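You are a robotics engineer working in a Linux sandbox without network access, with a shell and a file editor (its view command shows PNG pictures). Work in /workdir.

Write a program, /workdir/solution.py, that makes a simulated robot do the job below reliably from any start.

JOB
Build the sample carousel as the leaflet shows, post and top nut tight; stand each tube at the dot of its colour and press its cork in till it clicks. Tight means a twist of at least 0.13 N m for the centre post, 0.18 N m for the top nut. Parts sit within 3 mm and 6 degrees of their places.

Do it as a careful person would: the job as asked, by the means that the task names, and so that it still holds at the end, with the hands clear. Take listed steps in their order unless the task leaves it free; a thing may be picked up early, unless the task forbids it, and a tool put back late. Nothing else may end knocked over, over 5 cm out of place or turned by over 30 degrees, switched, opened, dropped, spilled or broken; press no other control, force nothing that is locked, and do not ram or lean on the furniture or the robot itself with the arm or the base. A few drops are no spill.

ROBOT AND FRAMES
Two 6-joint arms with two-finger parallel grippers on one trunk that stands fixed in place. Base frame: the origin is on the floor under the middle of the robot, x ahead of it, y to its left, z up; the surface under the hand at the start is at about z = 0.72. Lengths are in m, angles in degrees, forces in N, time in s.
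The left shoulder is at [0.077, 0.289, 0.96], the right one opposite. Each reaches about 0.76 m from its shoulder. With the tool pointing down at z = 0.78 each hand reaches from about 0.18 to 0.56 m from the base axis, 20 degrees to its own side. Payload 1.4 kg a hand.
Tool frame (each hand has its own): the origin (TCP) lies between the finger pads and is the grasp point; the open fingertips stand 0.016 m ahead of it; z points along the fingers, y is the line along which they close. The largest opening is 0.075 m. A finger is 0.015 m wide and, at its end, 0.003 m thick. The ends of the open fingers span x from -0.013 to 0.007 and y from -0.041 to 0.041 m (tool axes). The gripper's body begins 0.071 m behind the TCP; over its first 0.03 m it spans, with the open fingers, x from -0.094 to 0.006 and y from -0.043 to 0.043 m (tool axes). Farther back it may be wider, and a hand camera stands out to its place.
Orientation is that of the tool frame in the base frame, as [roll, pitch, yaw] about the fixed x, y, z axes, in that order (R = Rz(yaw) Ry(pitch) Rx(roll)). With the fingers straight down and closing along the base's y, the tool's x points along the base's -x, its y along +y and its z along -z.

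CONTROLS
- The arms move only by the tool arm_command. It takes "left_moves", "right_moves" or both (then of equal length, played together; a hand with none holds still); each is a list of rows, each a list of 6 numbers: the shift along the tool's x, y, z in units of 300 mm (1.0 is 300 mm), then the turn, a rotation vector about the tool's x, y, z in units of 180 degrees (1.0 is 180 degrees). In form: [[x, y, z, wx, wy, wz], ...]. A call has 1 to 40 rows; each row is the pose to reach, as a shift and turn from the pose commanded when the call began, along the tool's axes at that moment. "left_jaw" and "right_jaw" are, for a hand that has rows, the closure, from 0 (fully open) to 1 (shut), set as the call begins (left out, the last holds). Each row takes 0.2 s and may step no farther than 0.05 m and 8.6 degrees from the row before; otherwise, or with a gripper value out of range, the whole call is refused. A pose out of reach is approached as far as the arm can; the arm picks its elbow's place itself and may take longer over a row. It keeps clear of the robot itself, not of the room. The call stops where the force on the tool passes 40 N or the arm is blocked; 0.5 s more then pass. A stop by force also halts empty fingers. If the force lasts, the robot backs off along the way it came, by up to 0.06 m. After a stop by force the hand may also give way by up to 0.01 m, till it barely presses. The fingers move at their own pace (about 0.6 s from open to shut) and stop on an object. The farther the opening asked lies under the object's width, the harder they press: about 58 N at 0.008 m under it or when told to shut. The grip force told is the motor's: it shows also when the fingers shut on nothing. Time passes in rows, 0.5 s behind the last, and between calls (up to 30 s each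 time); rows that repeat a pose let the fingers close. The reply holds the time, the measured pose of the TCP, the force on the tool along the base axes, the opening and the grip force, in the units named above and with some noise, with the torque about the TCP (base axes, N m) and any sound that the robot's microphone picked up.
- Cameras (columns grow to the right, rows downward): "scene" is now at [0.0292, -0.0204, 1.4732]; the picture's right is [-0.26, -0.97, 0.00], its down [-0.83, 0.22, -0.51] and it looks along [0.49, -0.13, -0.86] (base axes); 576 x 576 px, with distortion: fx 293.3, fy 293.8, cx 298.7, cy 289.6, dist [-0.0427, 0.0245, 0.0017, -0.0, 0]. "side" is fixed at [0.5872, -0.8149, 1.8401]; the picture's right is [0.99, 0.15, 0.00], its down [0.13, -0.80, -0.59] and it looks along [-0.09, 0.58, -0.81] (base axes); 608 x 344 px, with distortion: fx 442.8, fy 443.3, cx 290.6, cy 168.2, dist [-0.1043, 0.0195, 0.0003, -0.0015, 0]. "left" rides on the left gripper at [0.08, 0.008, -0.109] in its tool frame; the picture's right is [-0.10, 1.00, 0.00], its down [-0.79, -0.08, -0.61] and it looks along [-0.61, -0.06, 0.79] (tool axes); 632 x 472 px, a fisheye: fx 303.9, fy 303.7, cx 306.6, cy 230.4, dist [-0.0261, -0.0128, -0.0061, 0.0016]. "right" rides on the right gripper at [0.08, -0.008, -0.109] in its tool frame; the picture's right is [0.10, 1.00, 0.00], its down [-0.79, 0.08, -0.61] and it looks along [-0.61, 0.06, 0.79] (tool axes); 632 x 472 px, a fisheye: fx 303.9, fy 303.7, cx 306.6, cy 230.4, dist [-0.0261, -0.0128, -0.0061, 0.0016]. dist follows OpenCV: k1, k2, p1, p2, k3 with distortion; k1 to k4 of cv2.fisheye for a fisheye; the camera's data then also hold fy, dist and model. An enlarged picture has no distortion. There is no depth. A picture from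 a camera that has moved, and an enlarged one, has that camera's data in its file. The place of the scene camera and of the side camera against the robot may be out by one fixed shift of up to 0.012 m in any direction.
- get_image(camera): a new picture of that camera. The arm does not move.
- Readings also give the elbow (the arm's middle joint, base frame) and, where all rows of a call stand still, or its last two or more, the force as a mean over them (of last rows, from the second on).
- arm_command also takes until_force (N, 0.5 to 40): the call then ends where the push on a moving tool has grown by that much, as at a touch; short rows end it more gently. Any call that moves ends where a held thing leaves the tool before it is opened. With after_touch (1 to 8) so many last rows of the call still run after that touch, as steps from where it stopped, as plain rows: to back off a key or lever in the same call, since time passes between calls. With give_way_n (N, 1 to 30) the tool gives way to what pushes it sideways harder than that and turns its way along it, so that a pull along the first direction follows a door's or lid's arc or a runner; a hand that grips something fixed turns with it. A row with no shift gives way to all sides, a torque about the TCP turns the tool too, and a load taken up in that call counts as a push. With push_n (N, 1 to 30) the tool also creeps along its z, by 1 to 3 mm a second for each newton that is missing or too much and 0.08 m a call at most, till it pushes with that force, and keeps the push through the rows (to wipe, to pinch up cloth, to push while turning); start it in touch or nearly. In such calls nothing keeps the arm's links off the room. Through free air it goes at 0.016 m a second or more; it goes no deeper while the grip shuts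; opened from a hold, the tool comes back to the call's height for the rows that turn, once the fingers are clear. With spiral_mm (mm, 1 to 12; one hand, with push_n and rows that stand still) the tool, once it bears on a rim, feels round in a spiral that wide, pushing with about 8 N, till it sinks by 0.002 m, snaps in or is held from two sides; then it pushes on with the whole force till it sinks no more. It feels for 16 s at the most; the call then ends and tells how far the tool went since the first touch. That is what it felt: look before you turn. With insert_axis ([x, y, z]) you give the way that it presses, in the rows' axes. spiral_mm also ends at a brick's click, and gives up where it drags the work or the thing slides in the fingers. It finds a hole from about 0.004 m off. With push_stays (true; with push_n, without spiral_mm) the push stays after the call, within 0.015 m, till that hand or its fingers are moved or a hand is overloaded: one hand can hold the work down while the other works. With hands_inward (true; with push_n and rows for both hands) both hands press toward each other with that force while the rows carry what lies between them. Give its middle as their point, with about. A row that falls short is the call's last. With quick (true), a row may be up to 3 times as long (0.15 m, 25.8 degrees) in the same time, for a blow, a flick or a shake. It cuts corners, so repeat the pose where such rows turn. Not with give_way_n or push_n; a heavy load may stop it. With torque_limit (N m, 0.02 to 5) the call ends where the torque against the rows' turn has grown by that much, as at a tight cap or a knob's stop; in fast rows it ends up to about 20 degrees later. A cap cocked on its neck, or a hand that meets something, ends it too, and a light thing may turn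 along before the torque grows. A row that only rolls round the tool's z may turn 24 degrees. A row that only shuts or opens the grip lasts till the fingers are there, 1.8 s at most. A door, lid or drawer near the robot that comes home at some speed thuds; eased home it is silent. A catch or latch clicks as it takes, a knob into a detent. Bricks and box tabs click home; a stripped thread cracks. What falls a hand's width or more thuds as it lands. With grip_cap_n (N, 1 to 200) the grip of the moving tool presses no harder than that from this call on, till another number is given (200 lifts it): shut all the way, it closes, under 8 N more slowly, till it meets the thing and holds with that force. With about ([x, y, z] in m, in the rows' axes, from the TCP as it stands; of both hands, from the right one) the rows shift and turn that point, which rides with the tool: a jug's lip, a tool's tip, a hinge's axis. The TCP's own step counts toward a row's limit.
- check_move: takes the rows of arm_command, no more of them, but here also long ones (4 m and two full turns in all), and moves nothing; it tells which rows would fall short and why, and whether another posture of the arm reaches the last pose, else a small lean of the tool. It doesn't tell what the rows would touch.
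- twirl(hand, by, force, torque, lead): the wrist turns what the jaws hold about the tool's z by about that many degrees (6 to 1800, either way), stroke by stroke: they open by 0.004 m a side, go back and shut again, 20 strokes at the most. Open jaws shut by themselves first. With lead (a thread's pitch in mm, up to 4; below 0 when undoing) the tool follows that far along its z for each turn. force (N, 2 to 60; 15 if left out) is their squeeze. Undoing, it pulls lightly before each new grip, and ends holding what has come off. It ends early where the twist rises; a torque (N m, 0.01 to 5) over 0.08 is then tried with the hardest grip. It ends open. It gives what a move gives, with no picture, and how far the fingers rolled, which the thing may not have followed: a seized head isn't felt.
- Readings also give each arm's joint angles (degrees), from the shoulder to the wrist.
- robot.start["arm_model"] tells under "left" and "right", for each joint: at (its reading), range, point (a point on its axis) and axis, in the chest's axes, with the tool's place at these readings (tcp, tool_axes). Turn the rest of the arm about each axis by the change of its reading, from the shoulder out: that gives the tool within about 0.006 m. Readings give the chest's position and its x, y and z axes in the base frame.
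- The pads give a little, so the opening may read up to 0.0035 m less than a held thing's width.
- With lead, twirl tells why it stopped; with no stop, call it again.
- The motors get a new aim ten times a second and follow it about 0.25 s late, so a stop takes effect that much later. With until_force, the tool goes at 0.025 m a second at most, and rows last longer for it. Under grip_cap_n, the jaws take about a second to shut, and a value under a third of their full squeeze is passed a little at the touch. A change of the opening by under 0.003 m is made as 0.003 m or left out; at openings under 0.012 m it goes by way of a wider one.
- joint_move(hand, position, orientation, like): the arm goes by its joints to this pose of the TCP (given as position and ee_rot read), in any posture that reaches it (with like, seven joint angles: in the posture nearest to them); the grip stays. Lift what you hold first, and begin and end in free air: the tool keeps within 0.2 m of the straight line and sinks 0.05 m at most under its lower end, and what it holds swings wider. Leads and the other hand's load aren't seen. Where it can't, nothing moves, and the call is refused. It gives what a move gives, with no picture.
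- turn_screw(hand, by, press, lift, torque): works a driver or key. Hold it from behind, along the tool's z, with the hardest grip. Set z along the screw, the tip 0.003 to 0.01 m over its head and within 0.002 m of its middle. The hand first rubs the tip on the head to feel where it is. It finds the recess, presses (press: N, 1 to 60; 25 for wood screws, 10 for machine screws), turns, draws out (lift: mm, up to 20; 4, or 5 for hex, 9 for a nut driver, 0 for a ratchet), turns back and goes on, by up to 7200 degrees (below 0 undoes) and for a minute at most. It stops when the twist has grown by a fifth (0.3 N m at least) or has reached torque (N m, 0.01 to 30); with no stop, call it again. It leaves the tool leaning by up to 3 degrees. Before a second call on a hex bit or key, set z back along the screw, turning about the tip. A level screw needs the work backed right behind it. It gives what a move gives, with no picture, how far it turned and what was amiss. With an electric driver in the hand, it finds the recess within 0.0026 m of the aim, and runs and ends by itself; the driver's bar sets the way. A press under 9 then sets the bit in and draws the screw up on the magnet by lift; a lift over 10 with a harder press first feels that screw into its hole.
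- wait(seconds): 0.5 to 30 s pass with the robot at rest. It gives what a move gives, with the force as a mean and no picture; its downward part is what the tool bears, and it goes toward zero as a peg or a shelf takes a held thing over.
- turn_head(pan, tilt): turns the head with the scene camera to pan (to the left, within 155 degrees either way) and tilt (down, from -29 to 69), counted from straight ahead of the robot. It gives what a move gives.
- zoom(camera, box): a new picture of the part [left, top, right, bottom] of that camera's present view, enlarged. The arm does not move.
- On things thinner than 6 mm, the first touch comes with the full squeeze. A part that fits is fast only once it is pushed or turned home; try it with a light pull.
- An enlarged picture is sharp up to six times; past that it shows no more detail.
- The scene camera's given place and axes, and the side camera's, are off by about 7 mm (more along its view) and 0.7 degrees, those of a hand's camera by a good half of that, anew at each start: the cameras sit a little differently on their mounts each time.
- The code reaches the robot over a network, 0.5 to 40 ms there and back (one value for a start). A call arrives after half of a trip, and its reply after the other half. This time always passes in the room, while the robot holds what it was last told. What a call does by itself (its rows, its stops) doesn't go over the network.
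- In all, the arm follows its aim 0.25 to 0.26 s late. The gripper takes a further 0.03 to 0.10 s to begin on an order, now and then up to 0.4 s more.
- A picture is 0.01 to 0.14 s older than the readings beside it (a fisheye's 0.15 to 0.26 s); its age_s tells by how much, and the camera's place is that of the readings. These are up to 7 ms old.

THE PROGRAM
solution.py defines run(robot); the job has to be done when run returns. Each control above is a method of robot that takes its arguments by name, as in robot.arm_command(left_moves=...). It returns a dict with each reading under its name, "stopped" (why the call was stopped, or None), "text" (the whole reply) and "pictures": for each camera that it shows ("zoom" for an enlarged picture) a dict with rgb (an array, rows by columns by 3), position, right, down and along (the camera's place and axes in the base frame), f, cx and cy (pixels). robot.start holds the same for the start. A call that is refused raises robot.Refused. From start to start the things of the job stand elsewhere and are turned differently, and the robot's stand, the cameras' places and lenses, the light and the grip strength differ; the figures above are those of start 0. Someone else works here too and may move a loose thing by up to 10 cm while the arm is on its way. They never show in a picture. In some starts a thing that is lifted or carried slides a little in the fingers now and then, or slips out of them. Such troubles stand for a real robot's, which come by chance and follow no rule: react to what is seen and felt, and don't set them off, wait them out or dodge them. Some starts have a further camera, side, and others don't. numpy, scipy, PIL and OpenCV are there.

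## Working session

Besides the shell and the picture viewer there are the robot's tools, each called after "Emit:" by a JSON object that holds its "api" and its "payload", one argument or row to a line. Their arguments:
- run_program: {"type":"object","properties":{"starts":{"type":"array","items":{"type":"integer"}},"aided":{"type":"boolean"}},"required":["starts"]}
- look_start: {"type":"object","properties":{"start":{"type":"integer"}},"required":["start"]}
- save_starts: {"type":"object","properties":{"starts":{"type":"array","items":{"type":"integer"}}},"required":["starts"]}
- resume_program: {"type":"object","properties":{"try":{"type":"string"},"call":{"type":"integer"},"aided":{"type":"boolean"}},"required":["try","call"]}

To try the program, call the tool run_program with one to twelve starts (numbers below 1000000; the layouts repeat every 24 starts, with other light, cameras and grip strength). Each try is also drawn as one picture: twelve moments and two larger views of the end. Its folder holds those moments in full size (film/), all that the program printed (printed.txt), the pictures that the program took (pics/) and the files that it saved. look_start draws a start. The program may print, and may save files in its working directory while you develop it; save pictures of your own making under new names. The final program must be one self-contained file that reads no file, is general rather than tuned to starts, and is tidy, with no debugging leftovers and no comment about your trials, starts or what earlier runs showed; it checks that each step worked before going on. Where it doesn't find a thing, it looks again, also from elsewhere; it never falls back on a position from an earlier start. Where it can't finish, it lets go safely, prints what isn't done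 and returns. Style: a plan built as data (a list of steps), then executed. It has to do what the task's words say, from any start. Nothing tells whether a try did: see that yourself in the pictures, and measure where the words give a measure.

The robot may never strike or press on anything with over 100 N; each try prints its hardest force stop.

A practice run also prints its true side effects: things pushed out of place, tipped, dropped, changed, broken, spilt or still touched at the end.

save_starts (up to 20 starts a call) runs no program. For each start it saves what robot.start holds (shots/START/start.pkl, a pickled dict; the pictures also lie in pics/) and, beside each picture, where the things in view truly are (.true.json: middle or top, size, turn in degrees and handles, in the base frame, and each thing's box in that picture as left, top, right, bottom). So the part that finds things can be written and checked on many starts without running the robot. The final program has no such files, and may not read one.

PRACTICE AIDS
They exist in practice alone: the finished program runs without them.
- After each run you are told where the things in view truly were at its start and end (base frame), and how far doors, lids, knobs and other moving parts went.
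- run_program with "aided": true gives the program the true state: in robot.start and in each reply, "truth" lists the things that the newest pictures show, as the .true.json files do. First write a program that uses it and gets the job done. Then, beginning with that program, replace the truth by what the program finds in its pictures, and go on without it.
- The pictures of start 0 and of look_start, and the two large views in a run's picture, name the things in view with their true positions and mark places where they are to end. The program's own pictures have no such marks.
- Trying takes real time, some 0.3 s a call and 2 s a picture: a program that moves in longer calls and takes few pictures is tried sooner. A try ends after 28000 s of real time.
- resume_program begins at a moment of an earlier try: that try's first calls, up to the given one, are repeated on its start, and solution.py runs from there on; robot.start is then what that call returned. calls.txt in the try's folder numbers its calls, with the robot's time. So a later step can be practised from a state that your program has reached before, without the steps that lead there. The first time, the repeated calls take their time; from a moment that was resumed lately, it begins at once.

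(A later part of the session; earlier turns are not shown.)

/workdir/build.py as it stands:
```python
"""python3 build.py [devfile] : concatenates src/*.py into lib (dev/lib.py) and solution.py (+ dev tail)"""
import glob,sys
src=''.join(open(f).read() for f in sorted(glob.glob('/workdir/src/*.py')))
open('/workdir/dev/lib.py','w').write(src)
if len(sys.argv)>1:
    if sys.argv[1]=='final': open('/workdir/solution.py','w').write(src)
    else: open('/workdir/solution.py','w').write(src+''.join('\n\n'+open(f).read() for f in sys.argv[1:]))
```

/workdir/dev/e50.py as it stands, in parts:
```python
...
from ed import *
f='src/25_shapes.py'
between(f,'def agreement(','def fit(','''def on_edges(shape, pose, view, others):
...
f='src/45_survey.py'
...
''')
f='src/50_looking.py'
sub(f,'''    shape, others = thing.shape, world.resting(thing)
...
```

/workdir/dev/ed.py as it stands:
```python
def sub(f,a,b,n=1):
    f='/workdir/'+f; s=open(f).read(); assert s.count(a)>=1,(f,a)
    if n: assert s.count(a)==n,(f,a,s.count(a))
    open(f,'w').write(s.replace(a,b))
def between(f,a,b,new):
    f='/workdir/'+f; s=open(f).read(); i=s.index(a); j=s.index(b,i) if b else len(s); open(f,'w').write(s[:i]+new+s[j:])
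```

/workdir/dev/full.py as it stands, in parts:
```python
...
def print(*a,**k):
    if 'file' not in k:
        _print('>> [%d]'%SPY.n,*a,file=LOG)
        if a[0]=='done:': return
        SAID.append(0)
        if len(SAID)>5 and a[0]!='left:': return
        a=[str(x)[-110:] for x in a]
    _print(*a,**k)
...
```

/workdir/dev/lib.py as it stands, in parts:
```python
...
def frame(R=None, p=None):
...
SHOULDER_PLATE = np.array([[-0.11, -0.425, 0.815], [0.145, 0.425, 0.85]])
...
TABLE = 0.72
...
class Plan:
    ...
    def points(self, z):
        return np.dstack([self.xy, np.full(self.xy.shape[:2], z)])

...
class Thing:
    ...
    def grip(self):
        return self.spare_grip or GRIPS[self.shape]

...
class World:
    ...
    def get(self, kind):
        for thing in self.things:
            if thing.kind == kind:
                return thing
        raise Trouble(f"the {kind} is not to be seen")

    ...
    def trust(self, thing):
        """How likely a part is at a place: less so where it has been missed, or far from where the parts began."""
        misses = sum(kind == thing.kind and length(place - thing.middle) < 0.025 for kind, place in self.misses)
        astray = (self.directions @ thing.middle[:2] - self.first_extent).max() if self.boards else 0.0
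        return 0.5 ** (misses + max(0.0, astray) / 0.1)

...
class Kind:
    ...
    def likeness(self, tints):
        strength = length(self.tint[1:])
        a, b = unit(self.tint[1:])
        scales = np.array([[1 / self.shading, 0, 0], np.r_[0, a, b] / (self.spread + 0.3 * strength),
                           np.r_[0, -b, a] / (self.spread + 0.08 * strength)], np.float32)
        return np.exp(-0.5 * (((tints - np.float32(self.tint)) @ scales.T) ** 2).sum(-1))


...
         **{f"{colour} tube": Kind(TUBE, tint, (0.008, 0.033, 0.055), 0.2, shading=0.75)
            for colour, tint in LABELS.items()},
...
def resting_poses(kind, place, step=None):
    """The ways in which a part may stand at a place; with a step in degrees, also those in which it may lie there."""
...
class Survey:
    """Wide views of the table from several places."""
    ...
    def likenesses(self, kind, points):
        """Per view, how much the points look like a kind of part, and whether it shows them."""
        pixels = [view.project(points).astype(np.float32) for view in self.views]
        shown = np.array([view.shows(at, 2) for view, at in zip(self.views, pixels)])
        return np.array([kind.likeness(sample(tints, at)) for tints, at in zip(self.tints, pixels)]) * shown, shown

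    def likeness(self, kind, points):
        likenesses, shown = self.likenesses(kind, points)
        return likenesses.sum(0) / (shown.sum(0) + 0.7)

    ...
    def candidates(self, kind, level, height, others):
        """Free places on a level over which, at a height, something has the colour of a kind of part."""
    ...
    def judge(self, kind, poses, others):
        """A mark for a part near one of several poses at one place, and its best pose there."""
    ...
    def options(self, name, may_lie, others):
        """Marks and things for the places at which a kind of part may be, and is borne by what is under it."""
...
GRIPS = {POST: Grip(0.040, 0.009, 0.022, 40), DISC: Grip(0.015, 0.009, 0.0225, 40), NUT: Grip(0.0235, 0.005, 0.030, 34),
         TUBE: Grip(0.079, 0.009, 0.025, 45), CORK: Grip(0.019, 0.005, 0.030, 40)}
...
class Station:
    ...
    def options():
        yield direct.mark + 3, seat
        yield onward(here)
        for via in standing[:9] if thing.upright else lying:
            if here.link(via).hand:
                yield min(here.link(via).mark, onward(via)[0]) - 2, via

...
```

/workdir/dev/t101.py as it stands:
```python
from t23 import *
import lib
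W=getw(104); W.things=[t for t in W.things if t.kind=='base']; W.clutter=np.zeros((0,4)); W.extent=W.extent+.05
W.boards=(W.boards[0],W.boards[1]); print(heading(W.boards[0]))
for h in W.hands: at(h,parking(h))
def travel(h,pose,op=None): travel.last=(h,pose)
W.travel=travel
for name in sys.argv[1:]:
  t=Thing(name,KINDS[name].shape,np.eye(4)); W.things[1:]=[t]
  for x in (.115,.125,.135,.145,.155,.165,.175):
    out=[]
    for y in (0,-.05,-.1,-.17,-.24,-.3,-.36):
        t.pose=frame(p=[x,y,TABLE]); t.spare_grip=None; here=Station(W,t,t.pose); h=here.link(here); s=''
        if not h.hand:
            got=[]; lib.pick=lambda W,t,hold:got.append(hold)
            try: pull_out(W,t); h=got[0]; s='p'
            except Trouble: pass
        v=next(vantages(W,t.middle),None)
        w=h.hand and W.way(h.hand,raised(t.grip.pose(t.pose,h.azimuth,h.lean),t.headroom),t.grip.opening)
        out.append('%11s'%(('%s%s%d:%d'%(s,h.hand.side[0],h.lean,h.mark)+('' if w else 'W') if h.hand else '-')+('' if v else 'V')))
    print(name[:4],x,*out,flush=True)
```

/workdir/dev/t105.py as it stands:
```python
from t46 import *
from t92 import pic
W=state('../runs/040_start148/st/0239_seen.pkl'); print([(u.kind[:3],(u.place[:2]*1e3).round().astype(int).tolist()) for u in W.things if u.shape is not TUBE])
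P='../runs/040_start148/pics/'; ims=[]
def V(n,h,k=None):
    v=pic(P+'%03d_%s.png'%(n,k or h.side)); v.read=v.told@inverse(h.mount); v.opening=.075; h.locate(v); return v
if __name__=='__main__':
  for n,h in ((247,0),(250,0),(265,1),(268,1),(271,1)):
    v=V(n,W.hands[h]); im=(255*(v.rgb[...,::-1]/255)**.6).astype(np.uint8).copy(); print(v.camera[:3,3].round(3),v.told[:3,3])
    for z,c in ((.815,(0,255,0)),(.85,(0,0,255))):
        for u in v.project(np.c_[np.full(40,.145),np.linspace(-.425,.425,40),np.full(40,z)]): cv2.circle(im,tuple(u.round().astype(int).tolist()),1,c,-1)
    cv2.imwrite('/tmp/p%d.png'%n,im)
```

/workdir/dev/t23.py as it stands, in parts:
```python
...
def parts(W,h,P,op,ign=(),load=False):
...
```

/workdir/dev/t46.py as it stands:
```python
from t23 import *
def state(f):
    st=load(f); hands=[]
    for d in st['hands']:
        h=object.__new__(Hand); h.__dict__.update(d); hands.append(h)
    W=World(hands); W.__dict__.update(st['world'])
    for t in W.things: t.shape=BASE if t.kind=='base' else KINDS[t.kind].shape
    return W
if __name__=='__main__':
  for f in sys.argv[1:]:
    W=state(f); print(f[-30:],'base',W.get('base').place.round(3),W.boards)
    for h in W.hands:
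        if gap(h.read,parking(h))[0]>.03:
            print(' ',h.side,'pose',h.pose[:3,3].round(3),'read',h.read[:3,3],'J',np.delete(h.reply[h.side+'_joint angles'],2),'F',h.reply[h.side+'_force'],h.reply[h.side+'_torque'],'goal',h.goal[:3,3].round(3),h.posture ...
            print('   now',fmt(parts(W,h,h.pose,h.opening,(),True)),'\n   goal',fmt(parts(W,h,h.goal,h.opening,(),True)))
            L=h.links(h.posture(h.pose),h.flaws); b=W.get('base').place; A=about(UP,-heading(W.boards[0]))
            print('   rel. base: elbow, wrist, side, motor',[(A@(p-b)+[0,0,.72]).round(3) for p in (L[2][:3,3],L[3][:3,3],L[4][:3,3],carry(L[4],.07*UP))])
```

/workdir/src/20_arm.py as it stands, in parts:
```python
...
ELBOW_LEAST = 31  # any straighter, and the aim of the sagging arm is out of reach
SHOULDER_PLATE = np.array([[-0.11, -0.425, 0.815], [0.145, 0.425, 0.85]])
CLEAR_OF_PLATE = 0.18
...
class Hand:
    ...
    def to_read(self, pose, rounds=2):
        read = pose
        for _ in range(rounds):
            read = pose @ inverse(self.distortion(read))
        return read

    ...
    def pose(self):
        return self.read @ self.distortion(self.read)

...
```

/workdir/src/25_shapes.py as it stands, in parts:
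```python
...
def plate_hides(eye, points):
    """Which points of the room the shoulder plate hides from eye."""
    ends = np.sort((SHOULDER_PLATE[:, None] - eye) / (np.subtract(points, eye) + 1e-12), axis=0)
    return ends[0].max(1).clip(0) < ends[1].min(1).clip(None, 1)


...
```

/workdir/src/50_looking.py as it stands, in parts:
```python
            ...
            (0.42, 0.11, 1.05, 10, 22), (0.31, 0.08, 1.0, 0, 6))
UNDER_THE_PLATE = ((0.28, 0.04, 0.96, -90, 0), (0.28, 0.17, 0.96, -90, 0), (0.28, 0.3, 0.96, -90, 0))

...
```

```bash
cd /workdir && sed -i 's/\[\[-0.11, -0.425, 0.815\], \[0.145/[[-0.11, -0.425, 0.775], [0.145/' src/20_arm.py && python3 build.py && cd dev && grep -n "\[18[3-9]\]\|\[186\|\[16[6-9]\]\|\[17[0-2]\]\|\[27[0-9]" ../runs/040_start148/dev.log | cut -c1-170; cat > t107.py <<'E'
from t105 import *
h=W.hands[1]
for k,xy in (('cork',(.135,-.07)),('cork',(.141,-.07)),('disc',(.142,-.22))):
    t=W.get(k); t.spare_grip=replace(GRIPS[t.shape],play=.007,room=-.03,ahead=.012,height=min(GRIPS[t.shape].height+.002,t.shape.height-.003))
    for lean in (-40,-44):
      for az in (-20,0,20,40):
        P=t.grip.pose(frame(p=[*xy,TABLE]),az,lean); p=parts(W,h,P,t.grip.width,[t])[0]; print(k,xy,lean,az,'plate %.0f own %.0f floor %.0f'%(p['plate'],p['own'],p['floor']),'read off',((h.to_read(P)-P)[:3,3]*1e3).round())
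E
python3 t107.py
```

```text
54:  [166] push 0 miss [0. 0. 0.] turn [0. 0. 0.] Fz -1.1 Tz 0.00 w 21.3
55:  [169] push 0 miss [ 1.1 -0.2  1.2] turn [-0.  -0.2 -0.3] Fz 1.3 Tz 0.02 w 21.3
56:  [170] push 3 miss [ 0.4 -0.1  1.4] turn [-0.2 -0.3 -0.1] Fz 1.9 Tz 0.10 w 21.3
57:  [171] push 0 miss [-0.6  0.2  2.5] turn [-0.2  0.2 -0.3] Fz -1.7 Tz 0.03 w 21.3
65:  [183] push 0 miss [0. 0. 0.] turn [0. 0. 0.] Fz -0.5 Tz -0.04 w 28.6
66:  [186 arm_command] !! {'right hand out of reach, approached as far as the arm can': "row 6 (row 6: the arm would meet the robot's body; short by 0.006 m and 0.0 degre
67:  [186] push 0 miss [15.  -3.3 11.8] turn [-0.1 -0.2  0.2] Fz 0.5 Tz 0.01 w 28.6
68:  [187] push 3 miss [18.2 -3.5  4.2] turn [-0.2 -1.9  0.8] Fz -2.3 Tz 0.01 w 28.6
69:  [188] push 0 miss [13.3 -3.7 10.7] turn [-0.3  0.2  0.2] Fz -1.5 Tz 0.04 w 28.6
89:  [271] fit DISC_recog 0.45 at [ 140.7 -219.6  722.3] moved [-1.6  1.2  1.1 -0.  -0.   0.2]
90:  [272 arm_command] !! {'right hand out of reach, approached as far as the arm can': "row 2 (row 2: the arm would meet the robot's body; short by 0.005 m and 1.0 degre
91:  [276] fit DISC_recog 0.31 at [ 141.6 -220.3  722. ] moved [ 0.8 -0.8  0.8 -0.   0.  -0.1]
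92:  [277] push 0 miss [ 0.7 -0.4  0.8] turn [0.1 0.  0. ] Fz 1.1 Tz 0.01 w 28.9
93:  [278] push 0 miss [ 0.1  0.3 -0.6] turn [0.1 0.1 0. ] Fz 0.4 Tz 0.02 w 28.9
[('bas', [454, -19]), ('pos', [454, -18]), ('cor', [297, 9]), ('cor', [296, 100]), ('cor', [223, 0]), ('cor', [354, 74]), ('nut', [302, -82]), ('cor', [472, 235]), ('cor', [434, 187]), ('dis', [143, -221]), ('cor', [685, 197])]
cork (0.135, -0.07) -40 -20 plate -17 own -17 floor 15 read off [-3.  4.  1.]
cork (0.135, -0.07) -40 0 plate -12 own -12 floor 15 read off [-4.  4.  1.]
cork (0.135, -0.07) -40 20 plate -18 own -18 floor 15 read off [-5.  4.  1.]
cork (0.135, -0.07) -40 40 plate -34 own -34 floor 15 read off [-5.  4.  1.]
cork (0.135, -0.07) -44 -20 plate -15 own -15 floor 8 read off [-3.  4.  1.]
cork (0.135, -0.07) -44 0 plate -10 own -10 floor 8 read off [-4.  4.  1.]
cork (0.135, -0.07) -44 20 plate -16 own -16 floor 8 read off [-5.  4.  1.]
cork (0.135, -0.07) -44 40 plate -34 own -34 floor 8 read off [-5.  4.  1.]
cork (0.141, -0.07) -40 -20 plate -13 own -13 floor 15 read off [-3.  5.  1.]
cork (0.141, -0.07) -40 0 plate -7 own -7 floor 15 read off [-4.  4.  1.]
cork (0.141, -0.07) -40 20 plate -15 own -15 floor 15 read off [-5.  4.  1.]
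cork (0.141, -0.07) -40 40 plate -34 own -34 floor 15 read off [-5.  4.  1.]
cork (0.141, -0.07) -44 -20 plate -11 own -11 floor 8 read off [-3.  5.  1.]
cork (0.141, -0.07) -44 0 plate -5 own -5 floor 8 read off [-4.  4.  1.]
cork (0.141, -0.07) -44 20 plate -13 own -13 floor 8 read off [-5.  4.  1.]
cork (0.141, -0.07) -44 40 plate -34 own -34 floor 8 read off [-5.  4.  1.]
disc (0.142, -0.22) -40 -20 plate -5 own -5 floor 9 read off [1. 3. 1.]
disc (0.142, -0.22) -40 0 plate 1 own 1 floor 9 read off [0. 4. 1.]
disc (0.142, -0.22) -40 20 plate -6 own -6 floor 9 read off [-0.  4.  1.]
disc (0.142, -0.22) -40 40 plate -34 own -34 floor 9 read off [-1.  4.  1.]
disc (0.142, -0.22) -44 -20 plate -2 own -2 floor 2 read off [1. 3. 1.]
disc (0.142, -0.22) -44 0 plate 3 own 3 floor 2 read off [0. 4. 1.]
disc (0.142, -0.22) -44 20 plate -4 own -4 floor 2 read off [-0.  4.  1.]
disc (0.142, -0.22) -44 40 plate -34 own -34 floor 2 read off [-1.  4.  1.]
```

```bash
cd /workdir && cat > /tmp/e5.py <<'E'
import sys; sys.path.insert(0,'/workdir/dev')
from ed import *
sub('src/25_shapes.py','''    """Which points of the room the shoulder plate hides from eye."""
    ends = np.sort((SHOULDER_PLATE[:, None] - eye) / (np.subtract(points, eye) + 1e-12), axis=0)
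''','''    """Which points of the room the shoulder plate may hide from eye."""
    corners = SHOULDER_PLATE + [[-0.005], [0.005]]
    ends = np.sort((corners[:, None] - eye) / (np.subtract(points, eye) + 1e-12), axis=0)
''')
sub('src/50_looking.py','((0.28, 0.04, 0.96, -90, 0), (0.28, 0.17, 0.96, -90, 0), (0.28, 0.3, 0.96, -90, 0))','((0.34, 0.04, 0.94, -90, 0), (0.33, 0.17, 0.94, -90, 0), (0.29, 0.3, 0.94, -90, 0))')
E
python3 /tmp/e5.py; python3 build.py; cd dev; cat > t108.py <<'E'
"""survey on the look-again views of run 040"""
from t105 import *
ns=[(n,0) for n in (231,234,237,240,244,247,250)]+[(n,1) for n in (255,259,262,265,268,271)]
import glob
fs=sorted(glob.glob(P+'2[0-9][0-9]_left.png')+glob.glob(P+'2[0-9][0-9]_right.png')); print([f[-13:] for f in fs])
views=[V(int(f.split('/')[-1][:3]),W.hands['right' in f[-10:]]) for f in fs]
W.may_lie|={'cork','disc'}
S=Survey(views,W.get('base').pose); built=[t for t in W.things if t.placed]; t0=time.time()
o=sorted(S.options('cork',True,built),key=lambda o:-o[0]); print([(round(m,2),round(W.trust(t),2),(t.place*1e3).round().astype(int).tolist()) for m,t in o[:14]],time.time()-t0)
print([(round(m,2),(t.place*1e3).round().astype(int).tolist()) for m,t in S.options('disc',True,built)])
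lk=S.likeness(KINDS['cork'],S.plan.points(TABLE+.02)); cv2.imwrite('/tmp/lk.png',cv2.resize((255*lk.clip(0,1)).astype(np.uint8)[::-1,::-1],None,fx=2.5,fy=2.5))
E
(timeout 550 python3 t108.py > /tmp/a.txt 2>&1 &  timeout 550 python3 t101.py cork > /tmp/b.txt 2>&1; wait); cat /tmp/a.txt /tmp/b.txt
```

```text
[('bas', [454, -19]), ('pos', [454, -18]), ('cor', [297, 9]), ('cor', [296, 100]), ('cor', [223, 0]), ('cor', [354, 74]), ('nut', [302, -82]), ('cor', [472, 235]), ('cor', [434, 187]), ('dis', [143, -221]), ('cor', [685, 197])]
['/231_left.png', '/234_left.png', '/237_left.png', '/240_left.png', '/244_left.png', '/247_left.png', '/250_left.png', '255_right.png', '259_right.png', '262_right.png', '265_right.png', '268_right.png', '271_right.png']
[(np.float64(0.74), 1.0, [297, 9, 722]), (np.float64(0.71), 1.0, [296, 100, 721]), (np.float64(0.71), 1.0, [223, 0, 720]), (np.float64(0.67), 1.0, [354, 74, 720]), (np.float64(0.64), 1.0, [472, 235, 720]), (np.float64(0.64), 1.0, [434, 187, 720]), (np.float64(0.29), 1.0, [225, -14, 736]), (np.float64(0.27), 1.0, [420, 188, 735]), (np.float64(0.27), 1.0, [685, 197, 737]), (np.float64(0.26), 1.0, [342, 82, 736]), (np.float64(0.26), 1.0, [288, -1, 736]), (np.float64(0.25), 1.0, [564, 70, 722]), (np.float64(0.25), 1.0, [301, 88, 736]), (np.float64(0.23), 1.0, [484, 231, 737])] 115.53650379180908
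[(np.float64(0.11), [629, 88, 720]), (np.float64(0.46), [143, -221, 721]), (np.float64(0.07), [702, 209, 722]), (np.float64(0.05), [226, -543, 720]), (np.float64(0.03), [859, -367, 720]), (np.float64(0.02), [626, 547, 720])]
-45.0
cork 0.115          -V          -V           -           -          -V          -V          -V
cork 0.125           -           -           -           -           -          -V          -V
cork 0.135           -           -           -           -           -          -V          -V
cork 0.145     pl-44:3     pr-44:3     pr-44:3     pr-44:4           -          -V          -V
cork 0.155      r-40:8      r-40:8      r-40:8      r-40:9      r-40:8           -          -V
cork 0.165     l-40:10     r-40:11     r-40:11     r-40:11     r-40:12     pr-40:5          -V
cork 0.175      r-32:8      r-32:9      r-32:9      r-32:9      r-32:9           -          -V
```

```bash
cd /workdir/dev && cat > t109.py <<'E'
from t105 import *
import glob
fs=sorted(glob.glob(P+'2[0-9][0-9]_left.png')+glob.glob(P+'2[0-9][0-9]_right.png'))
views=[V(int(f.split('/')[-1][:3]),W.hands['right' in f[-10:]]) for f in fs]
S=Survey(views,W.get('base').pose); built=[t for t in W.things if t.placed]; K=KINDS['cork']
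print([(p[:2]*1e3).round().astype(int).tolist() for p in S.candidates(K,TABLE,K.middle,built)])
for x in (.13,.14,.15,.16):
    l,s=S.likenesses(K,np.array([[x,-.072,.74]])); print(x,[round(float(a),2) if b else None for a,b in zip(l[:,0],s[:,0])])
m,p=S.judge(K,resting_poses(K,np.array([.145,-.072,.72])),built); print(m,p[:3,3])
lk=S.likeness(K,S.plan.points(TABLE+.02)); cv2.imwrite('/tmp/lk.png',cv2.resize((255*lk.clip(0,1)).astype(np.uint8)[::-1,::-1],None,fx=2.5,fy=2.5))
E
python3 t109.py
```

```text
[('bas', [454, -19]), ('pos', [454, -18]), ('cor', [297, 9]), ('cor', [296, 100]), ('cor', [223, 0]), ('cor', [354, 74]), ('nut', [302, -82]), ('cor', [472, 235]), ('cor', [434, 187]), ('dis', [143, -221]), ('cor', [685, 197])]
[[300, 9], [357, 72], [435, 186], [225, 0], [474, 234], [297, 99], [543, 96], [585, 141], [687, 186], [609, 111], [567, 63], [282, -399], [153, -165], [162, -258], [789, -342], [165, -222], [192, -177], [621, 180]]
0.13 [None, None, None, None, None, None, None, None, None, None, None, None, None]
0.14 [None, None, None, None, None, 0.05, None, None, None, None, 0.07, 0.03, None]
0.15 [0.01, None, None, None, None, 0.41, None, 0.01, None, None, 0.68, 0.23, 0.43]
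0.16 [0.01, None, None, None, None, 0.58, 0.71, 0.03, None, None, 0.71, 0.65, 0.5]
0.20275503864660616 [ 0.1484 -0.0736  0.7214]
```

View /tmp/lk.png

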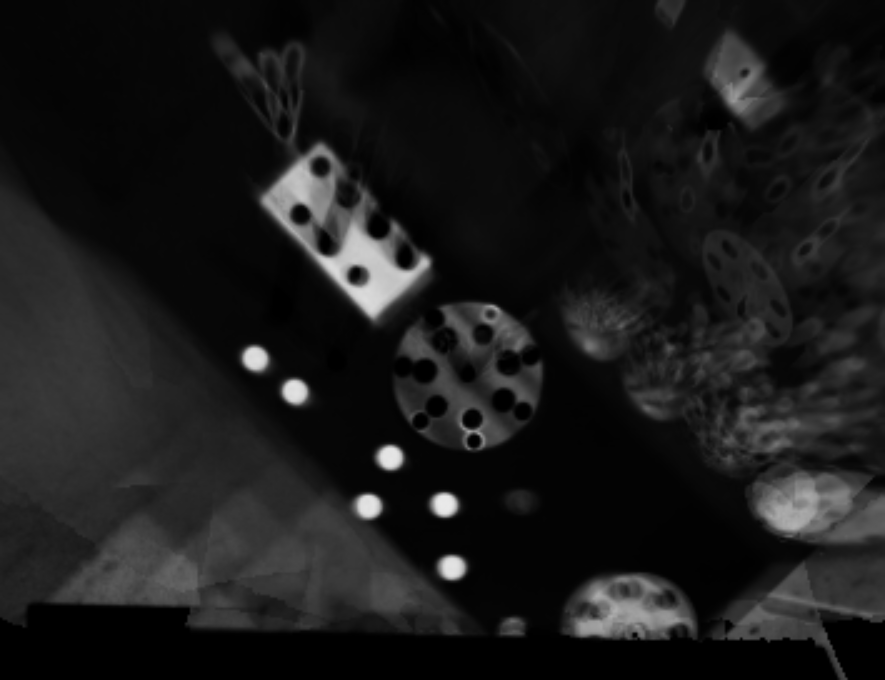

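```bash
cd /workdir; ls; wc -l src/*.py; cat src/45_survey.py
```

```text
build.py
dev
kin0.py
m.png
mont.py
pics
runs
shots
solution.py
solution_031.py
solution_036.py
src
src_bak10
src_bak11
src_bak12
src_bak13
src_bak14
src_bak15
src_bak6
src_bak8
src_bak9
start0
summ.py
v
    17 src/00_head.py
   124 src/10_geometry.py
    99 src/15_view.py
   252 src/20_arm.py
   267 src/25_shapes.py
   135 src/30_calibration.py
   288 src/40_world.py
   210 src/45_survey.py
   221 src/50_looking.py
   330 src/60_handling.py
   243 src/70_assembly.py
   120 src/80_plan.py
  2306 total


# ---------------------------------------------------------------------------
# Finding the loose parts by colour and outline in several views
# ---------------------------------------------------------------------------

@dataclass(frozen=True)
class Kind:
    """How a part looks. tint: logs of its brightness, red over green and yellow over blue, against the table's."""

    shape: Shape
    tint: tuple
    core: tuple  # radius, foot and top of the region that shows this tint
    least_share: float  # the agreement of its outline with a picture from which on it counts as seen
    count: int = 1
    spread: float = 0.04
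    shading: float = 0.5

    @property
    def middle(self):
        return (self.core[1] + self.core[2]) / 2

    def core_points(self):
        radius, foot, top = self.core
        return np.concatenate([ring(radius, z, 8) for z in np.linspace(foot, top, 3)])

    def likeness(self, tints):
        strength = length(self.tint[1:])
        a, b = unit(self.tint[1:])
        scales = np.array([[1 / self.shading, 0, 0], np.r_[0, a, b] / (self.spread + 0.3 * strength),
                           np.r_[0, -b, a] / (self.spread + 0.08 * strength)], np.float32)
        return np.exp(-0.5 * (((tints - np.float32(self.tint)) @ scales.T) ** 2).sum(-1))


LABELS = {"green": (-0.7, -0.3, 0.28), "yellow": (-0.35, 0.2, 1.07), "red": (-0.9, 0.85, 0.48),
          "purple": (-0.35, 0.3, -0.39), "orange": (-0.5, 0.55, 1.0), "blue": (-0.55, -0.35, -0.66),
          "pink": (-0.2, 0.45, 0.04)}
KINDS = {"disc": Kind(DISC, (0.19, 0.18, 0.34), (0.03, 0.004, 0.006), 0.25),
         **{f"{colour} tube": Kind(TUBE, tint, (0.008, 0.033, 0.055), 0.2, shading=0.75)
            for colour, tint in LABELS.items()},
         "post": Kind(POST, (-0.1, 0.2, 0.75), (0.007, 0.008, 0.044), 0.32),
         "nut": Kind(NUT, (-0.6, 0.27, 0.24), (0.009, 0.016, 0.03), 0.38),
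         "cork": Kind(CORK, (-0.05, 0.27, 0.45), (0.01, 0.016, 0.024), 0.42, 7)}
BARE_TABLE = Kind(None, (0, 0.01, 0.02), None, None, spread=0.1)


def resting_poses(kind, place, step=None):
    """The ways in which a part may stand at a place; with a step in degrees, also those in which it may lie there."""
    if kind.shape is DISC:
        return [frame(about(UP, yaw), place) for yaw in np.arange(0, 360 / 7, 360 / 7 / 12)]
    poses = [frame(p=place)]
    for yaw in range(0, 360, step) if step else ():
        R = about(UP, yaw) @ about([0, 1, 0], 90)
        poses.append(frame(R, place + kind.shape.radius * UP - R[:, 2] * kind.middle))
    return poses


def doubt_at_rest(shape, pose):
    """How far a part that rests on the table or in the rack may be from its supposed pose."""
    if pose[2, 2] > 0.9:
        return [0.01, 0.01, 0.002 if shape is TUBE else 0.001, 0.003, 0.003, 0.1 if shape in (BASE, DISC) else 1e-6]
    return [0.001, 0.01, 0.01, 0.2, 0.003, 1e-6]


def not_racked(things):
    """The things that cannot be standing in the rack."""
    return [thing for thing in things if thing.shape is not TUBE or not thing.upright]


class Survey:
    """Wide views of the table from several places."""

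    def __init__(self, views, base):
        self.plan = Plan((0.09, base[1, 3] - 0.5), base[:2, 3] + [0.45, 0.56], 0.003)
        for view in views:
            self.mask(view)
        cells = self.plan.points(TABLE)
        distance = np.linalg.norm(cells - base[:3, 3], axis=2)
        bare = (distance > 0.105) & (distance < 0.17) & ((cells - base[:3, 3]) @ base[:3, 3] < -0.02)
        for _ in range(2):
            self.views, self.tints = [], []
            for view in views:
                self.add(view, cells[bare][::3])
            bare = (self.likeness(BARE_TABLE, cells) > 0.45) & (distance < 0.4)

    @staticmethod
    def mask(view):
        """Marks the robot and the dark corners of the lens as blind."""
        pixels = np.moveaxis(np.mgrid[2:view.size[0]:4, 2:view.size[1]:4], 0, -1)
        off_centre = np.linalg.norm(pixels - view.centre, axis=2) > 0.97 * view.focal[0]
        covered = robot_hides(view, carry(view.camera, view.rays(pixels.reshape(-1, 2))), 0.003)
        view.blind = cv2.resize((off_centre | covered.reshape(off_centre.shape)).T.astype(np.float32), tuple(view.size))

    def add(self, view, bare_points):
        """Takes in a view, its colours measured against those of the bare table."""
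        pixels = view.project(bare_points)
        pixels = pixels[view.shows(pixels, 3)]
        if len(pixels) >= 50:
            logs = np.log(view.smooth(0.8) + 8)
            red, green, blue = np.moveaxis(logs - np.median(sample(logs, pixels), axis=0), 2, 0)
            self.tints.append(np.dstack([(red + green + blue) / 3, red - green, (red + green) / 2 - blue]))
            self.views.append(view)

    def likenesses(self, kind, points):
        """Per view, how much the points look like a kind of part, and whether it shows them."""
        pixels = [view.project(points).astype(np.float32) for view in self.views]
        shown = np.array([view.shows(at, 2) for view, at in zip(self.views, pixels)])
        return np.array([kind.likeness(sample(tints, at)) for tints, at in zip(self.tints, pixels)]) * shown, shown

    def likeness(self, kind, points):
        likenesses, shown = self.likenesses(kind, points)
        return likenesses.sum(0) / (shown.sum(0) + 0.7)

    def heights(self, things, margin):
        """For each cell of the plan, the top of the table or of the highest of the things there."""
        heights = np.full(self.plan.xy.shape[:2], TABLE)
        for x, y, radius, top in (post for thing in things for post in thing.posts()):
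            heights = np.maximum(heights, top * (np.linalg.norm(self.plan.xy - [x, y], axis=2) < radius + margin))
        return heights

    def under(self, things, margin):
        return self.heights(things, margin) > TABLE

    def candidates(self, kind, level, height, others):
        """Free places on a level over which, at a height, something has the colour of a kind of part."""
        likeness = self.likeness(kind, self.plan.points(level + height)).astype(np.float32)
        likeness[self.heights(others, 0.002) != level] = 0
        inner, outer = (cv2.GaussianBlur(likeness, (0, 0), size * kind.shape.radius / self.plan.cell)
                        for size in (0.5, 1.5))
        cells = peaks(inner - 0.8 * outer, 6, 0.02)[:4 + 2 * kind.count]
        return [self.plan.place(cell, level) for cell in cells]

    def nearest(self, place):
        """The four views that show a place best."""
        return sorted(self.views, key=lambda view: (not view.shows(view.project(place), 20),
                                                    length(view.camera[:3, 3] - place)))[:4]

    def judge(self, kind, poses, others):
        """A mark for a part near one of several poses at one place, and its best pose there."""
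        place = poses[0][:3, 3]
        nearest = self.nearest(place)
        radius = 0.022 if poses[0][2, 2] < 0.5 else 0.007 if kind.shape.height < 0.05 else 0.009
        found = [search(kind.shape, pose, nearest, radius, others) for pose in poses]
        pose = max(found, key=lambda result: result[1])[0]
        pose = fit(kind.shape, pose, nearest, doubt_at_rest(kind.shape, pose), others, (0.003, 0.0015))[0]
        edges = search(kind.shape, pose, nearest, 0.0008, others)[1]
        pose[2, 3] = max(pose[2, 3], place[2])
        return edges * math.sqrt(self.likeness(kind, carry(pose, kind.core_points())).mean()), pose

    def trials(self, kind, may_lie, others):
        """For each place at which a kind of part may be, its poses there. One that may lie may be on the carousel."""
        if kind.shape is DISC:  # its rim tells its middle better than its colour does
            for place in self.candidates(kind, TABLE, kind.middle, others):
                yield resting_poses(kind, search(DISC, frame(p=place), self.nearest(place), 0.04, others)[0][:3, 3])
            return
        for level in [TABLE] + [thing.posts()[0][3] for thing in others if may_lie and thing.shape in (BASE, DISC)]:
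            for place in self.candidates(kind, level, kind.middle, others):
                yield resting_poses(kind, place)
            for place in self.candidates(kind, level, kind.shape.radius, others) if may_lie else ():
                yield resting_poses(kind, place, 12)[1:]

    def options(self, name, may_lie, others):
        """Marks and things for the places at which a kind of part may be, and is borne by what is under it."""
        kind, heights = KINDS[name], self.heights(others, -0.01).T.astype(np.float32)
        for poses in self.trials(kind, may_lie, others):
            mark, pose = self.judge(kind, poses, others)
            thing = Thing(name, kind.shape, pose)
            cell = (carry(pose, kind.middle * UP)[:2] - self.plan.low) / self.plan.cell
            if sample(heights, cell) > thing.bottom - 0.01:
                yield mark, thing

    def find(self, wanted, others, may_lie, trust):
        """The wanted parts, so many of each kind, with their marks; the best mark, times trust, wins each place."""
        options = [option for name in wanted if wanted[name] for option in self.options(name, name in may_lie, others)]
        found, taken = [], list(others)
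        for mark, thing in sorted(options, key=lambda option: -option[0] * trust(option[1])):
            if sum(other.kind == thing.kind for other, _ in found) < wanted[thing.kind]:
                if mark > 0.04 and not any(map(thing.overlaps, taken)):
                    found.append((thing, mark))
                    taken.append(thing)
        return found

    def table_yaw(self):
        """The direction across the longest straight edge of the bare table."""
        slopes = np.dstack(np.gradient(self.likeness(BARE_TABLE, self.plan.points(TABLE)))).reshape(-1, 2)

        def sharpness(yaw):
            across = toward(yaw)[:2]
            lines = (self.plan.xy @ across).ravel() / (3 * self.plan.cell)
            return np.square(np.bincount((lines - lines.min()).astype(int), slopes @ across)).sum()

        return max(range(-90, 90), key=sharpness)

    def bare(self, things):
        """Places between the parts at which the table is bare or has only a part on it."""
        bare = (self.likeness(BARE_TABLE, self.plan.points(TABLE)) > 0.3) | self.under(not_racked(things), 0.015)
        cells = cv2.erode(bare.astype(np.uint8), cv2.getStructuringElement(cv2.MORPH_ELLIPSE, (17, 17)))[::3, ::3] > 0
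        places, directions = self.plan.xy[::3, ::3][cells], ring(1.0, 0, 36)[:, :2]
        extent = np.max([directions @ thing.place[:2] for thing in things], axis=0)
        return places[(places @ directions.T < extent).all(1)]

    def clutter(self, things):
        """Upright cylinders (x, y, radius, top) over what else stands between the parts, such as the rack."""
        likenesses, shown = self.likenesses(BARE_TABLE, self.plan.points(TABLE))
        taken = (likenesses.max(0) < 0.1) & (shown.sum(0) >= 2)
        distances = [np.linalg.norm(self.plan.xy - thing.place[:2], axis=2) for thing in things]
        taken &= (np.min(distances, axis=0) < 0.14) & ~self.under(not_racked(things), 0.006)
        cells = cv2.erode(taken.astype(np.uint8), np.ones((7, 7), np.uint8))[::3, ::3] > 0
        places = self.plan.xy[::3, ::3][cells]
        return np.c_[places, np.full(len(places), 0.014), np.full(len(places), TABLE + 0.032)]
```

```bash
cd /workdir; cat src/50_looking.py
```

```text
# ---------------------------------------------------------------------------
# Getting to know the table
# ---------------------------------------------------------------------------

# x, y (to the hand's own side), z, azimuth (likewise) and lean of the tool for the wide views
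LOOKOUTS = ((0.27, 0.26, 1.0, 0, 6), (0.36, 0.26, 1.04, 0, 18), (0.42, 0.21, 1.04, -30, 12),
            (0.42, 0.11, 1.05, 10, 22), (0.31, 0.08, 1.0, 0, 6))
UNDER_THE_PLATE = ((0.34, 0.04, 0.94, -90, 0), (0.33, 0.17, 0.94, -90, 0), (0.29, 0.3, 0.94, -90, 0))


def lookouts(world, hand, places=LOOKOUTS, aside=0.0):
    """Takes the hand to each of the lookouts that it can reach, shifted outward by `aside`."""
    for x, y, z, azimuth, lean in places:
        for more in (0, 4, 8, 12):
            pose = frame(tool_axes(azimuth * hand.sign, lean + more), [x, (y + aside) * hand.sign, z])
            if hand.slack(hand.posture(pose)) > 5 and world.way(hand, pose, FULL_OPENING):
                world.travel(hand, pose, FULL_OPENING)
                yield
                break


def find_base(world):
    for hand in world.hands:
        pose = spot_base(hand.look())
        if pose is not None:
            return pose
    for hand in world.hands:
        for _ in lookouts(world, hand):
            pose = spot_base(hand.look())
            if pose is not None:
                return pose
    raise Trouble("the carousel's base is not to be seen")


def telling_viewpoint(world, hand, calibration):
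    """The free viewpoint of the base that would improve the arm's calibration most."""
    target, options = calibration.base[:3, 3] + BASE_TOP * UP, []
    for turn, lean, roll, distance in itertools.product(range(-60, 61, 20), range(0, 51, 10), (-50, 0, 50),
                                                        (0.27, 0.32, 0.38)):
        pose = viewpoint(hand, target, tool_axes(hand.bearing(target) + turn, lean, roll), distance, 14)
        if length(pose[:2, 3]) < length(target[:2]) - 0.03 and pose[2, 3] > world.floor + 0.03:
            read = hand.to_read(pose)
            if hand.slack(hand.joints(read)) > 9:
                options.append((calibration.news(hand, read), pose))
    for _, pose in sorted(options, key=lambda option: -option[0]):
        if world.clearance(hand, [pose], FULL_OPENING) > 0.005 and world.way(hand, pose, FULL_OPENING):
            return pose
    raise Trouble(f"the {hand.side} hand finds no place from which to look at the base")


def calibrate(world):
    """Calibrates both arms on the base and takes the wide views."""
    calibration, views = Calibration(world.hands, find_base(world)), []

    def measure(hand, margin):
        view = hand.look(BASE.hull(calibration.base, margin))
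        sighting = sight_base(view)
        if sighting is not None:
            calibration.add(hand, view.read, sighting)
        return sighting is not None

    for hand in world.hands:
        seen = 0
        for attempt in range(12):
            world.travel(hand, telling_viewpoint(world, hand, calibration), FULL_OPENING)
            seen += measure(hand, 0.005 if seen > 1 else 0.02 + 0.005 * attempt)
            if seen == 7:
                break
        else:
            raise Trouble(f"the {hand.side} camera does not see the base well")
        own = []
        for _ in lookouts(world, hand):
            own.append(hand.look())
            if own[-1].shows(own[-1].project(ring(DOT_CIRCLE, BASE_TOP, 7, calibration.base[:3, 3]))).all():
                measure(hand, 0.005)
        locate_fingers(hand, own)
        views += [(hand, view) for view in own]
    for hand, view in views:
        hand.locate(view)
    world.things.append(Thing("base", BASE, calibration.base, placed=True))
    return [view for _, view in views]


def take_stock(world, views):
    """Finds all loose parts in the wide views. Those that have not moved keep their closer measured poses."""
    survey = Survey(views, world.get("base").pose)
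    known = [thing for thing in world.things if thing.examined and not thing.placed]
    built = [thing for thing in world.things
             if thing.placed or thing in known and thing.upright and thing.place[2] > TABLE + 0.008]
    wanted = {name: kind.count - sum(thing.kind == name for thing in built) for name, kind in KINDS.items()}
    world.things = list(built)
    for thing, _ in survey.find(wanted, built, world.may_lie, world.trust):
        same = [old for old in known if old.kind == thing.kind and length(old.place - thing.place) < 0.008]
        world.things.append(same[0] if same else thing)
    world.clutter = survey.clutter(world.things)
    world.fence(survey.table_yaw())
    world.bare = np.r_[world.bare, survey.bare(world.things)]


def get_to_know(world):
    take_stock(world, calibrate(world))


def vantages(world, target):
    """Takes a hand to one good view of a point after the other."""
    for turns in ((0, -20, 20), (45, 65), (-45, -65)):
        for hand in sorted(world.hands, key=lambda hand: length(hand.root - target)):
            for lean, turn, distance in itertools.product((15, 0, 30, 45, -15, -30), turns, (0.28, 0.34, 0.4)):
                pose = viewpoint(hand, target, tool_axes(hand.bearing(target) + turn, lean), distance, 18)
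                hidden = plate_hides(carry(pose, hand.eye[:3, 3]), ring(0.02, 0, 4, target)).any()
                if not hidden and hand.slack(hand.posture(pose)) > 6 and hand.snagged(pose) < 0.3:
                    if world.clearance(hand, [pose], FULL_OPENING) > 0.01 and world.way(hand, pose, FULL_OPENING):
                        world.travel(hand, pose, FULL_OPENING)
                        yield hand
                        break


def first_sight(hands, look):
    """What look tells for the first of the hands that sees what it looks for."""
    trouble = NoView("no hand gets a free view")
    for hand in hands:
        try:
            return look(hand)
        except Unseen as unseen:
            trouble = unseen
    raise trouble


def recognise(world, thing, guesses, hand):
    """Looks for a resting part near the guessed poses. Notes where it is, and tells its pose as this hand sees it."""
    shape, others, doubt = thing.shape, world.resting(thing), partial(doubt_at_rest, thing.shape)
    for radius in (0.012, 0.025):
        view = hand.look(np.concatenate([shape.hull(guess, radius) for guess in guesses]))
        pose, share = sight(shape, guesses, view, radius, doubt, others)
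        if share > KINDS[thing.kind].least_share:
            if abs(pose[2, 2]) < 0.5:
                pose = right_way_round(shape, pose, KINDS[thing.kind].middle, view, doubt, others)
            like = max(guesses, key=lambda guess: guess[:3, 2] @ pose[:3, 2])
            thing.pose, thing.examined = shifted(pose, (like[2, 3] - pose[2, 3]) * UP), True
            return pose
    world.miss(thing)
    raise Unseen(thing)


def examine(world, thing):
    """A closer look at a part that may lie: the wide views do not tell its ends apart."""
    kind = KINDS[thing.kind]
    middle = carry(thing.pose, kind.middle * UP)
    guesses = [thing.pose] + resting_poses(kind, np.r_[middle[:2], thing.bottom], 10)
    with suppress(NoView):
        first_sight(itertools.islice(vantages(world, middle), 3), partial(recognise, world, thing, guesses))


def in_the_way(world, hand, view, *ignore):
    """The things that may hide others in a view."""
    held = [Thing(hand.load.kind, hand.load.shape, view.tool @ hand.load_pose)] if hand.load else []
    return world.resting(*ignore) + held


def by_colour(base, view, others):
    """Of the base's seven poses that look alike but for the dots' colours, the one that the view shows."""
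    dots = carry(base, ring(DOT_CIRCLE, BASE_TOP, 7))
    pixels = view.project(dots)
    shown = view.shows(pixels, 4) & ~robot_hides(view, dots)
    for other in others:
        shown &= ~other.shape.hides(other.pose, dots, view.camera[:3, 3], 0.003)
    hues = hue_saturation(sample(view.smooth(3), pixels))[0]
    misses = [np.abs(wrap(hues - np.roll(list(HUES.values()), step)))[shown].clip(0, 40).sum() + 25 * bool(step)
              for step in range(7)]
    return base @ frame(about(UP, np.argmin(misses) * 360 / 7))


def carousel(world, shapes=(BASE, DISC)):
    """The parts of these shapes that are in place, and their common shape."""
    fixed = [thing for thing in world.things if thing.placed and thing.shape in shapes]
    return fixed, Stack([(thing.shape, inverse(fixed[0].pose) @ thing.pose) for thing in fixed])


def move_carousel(world, pose):
    """Notes a new pose of the base; all that is built so far goes with it."""
    before = world.get("base").pose
    turn = about(UP, heading(pose[:3, 0]) - heading(before[:3, 0]))
    for thing in world.things:
        if thing.placed:
            thing.pose = shifted(turned(thing.pose, turn, before[:3, 3]), pose[:3, 3] - before[:3, 3])


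def see_carousel(world, hand, radius=0.008, doubtful=None):
    """Measures where the carousel stands, not going by the part of a doubtful shape, and tells the view."""
    base = world.get("base")
    built = [thing for thing in world.things if thing.placed]
    view = hand.look(np.concatenate([thing.shape.hull(thing.pose, radius / 2) for thing in built]))

    def match(shapes, yaws, heights, reach):
        fixed, stack = carousel(world, [shape for shape in shapes if shape is not doubtful])
        guesses = [base.pose @ frame(about(UP, yaw), z * UP) for yaw in yaws for z in heights]
        others = in_the_way(world, hand, view, *fixed)
        return sight(stack, guesses, view, reach, lambda _: [0.005] * 3 + [0.004, 0.004, 0.1], others)[::-1]

    searches = [((BASE, DISC), (0, -2.5, 2.5), [0], radius),
                ((BASE, DISC, NUT), (0, -2, 2), (0, -0.002, 0.002, -0.004, 0.004), radius),
                ((BASE, DISC), range(-24, 25, 4), [0], radius),
                ((BASE, DISC), range(-24, 25, 6), [0], 2.5 * radius)]
    share, pose = best_of(itertools.starmap(match, searches), 0.5)
    if share < (0.34 if gap(pose, base.pose)[1] < 6 else 0.45):
        raise Unseen(base)
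    move_carousel(world, pose)
    move_carousel(world, by_colour(base.pose, view, in_the_way(world, hand, view, base)))
    return view


def look_again(world, aside):
    """Finds the carousel and the loose parts anew."""
    world.floor = OVER_ALL
    views = [hand.look() for hand in world.hands for _ in lookouts(world, hand, LOOKOUTS + UNDER_THE_PLATE, aside)]
    base = world.get("base")
    move_carousel(world, search(carousel(world)[1], base.pose, views, 0.11)[0])
    first_sight(vantages(world, base.place + 0.04 * UP), partial(see_carousel, world, radius=0.014))
    take_stock(world, views)
```

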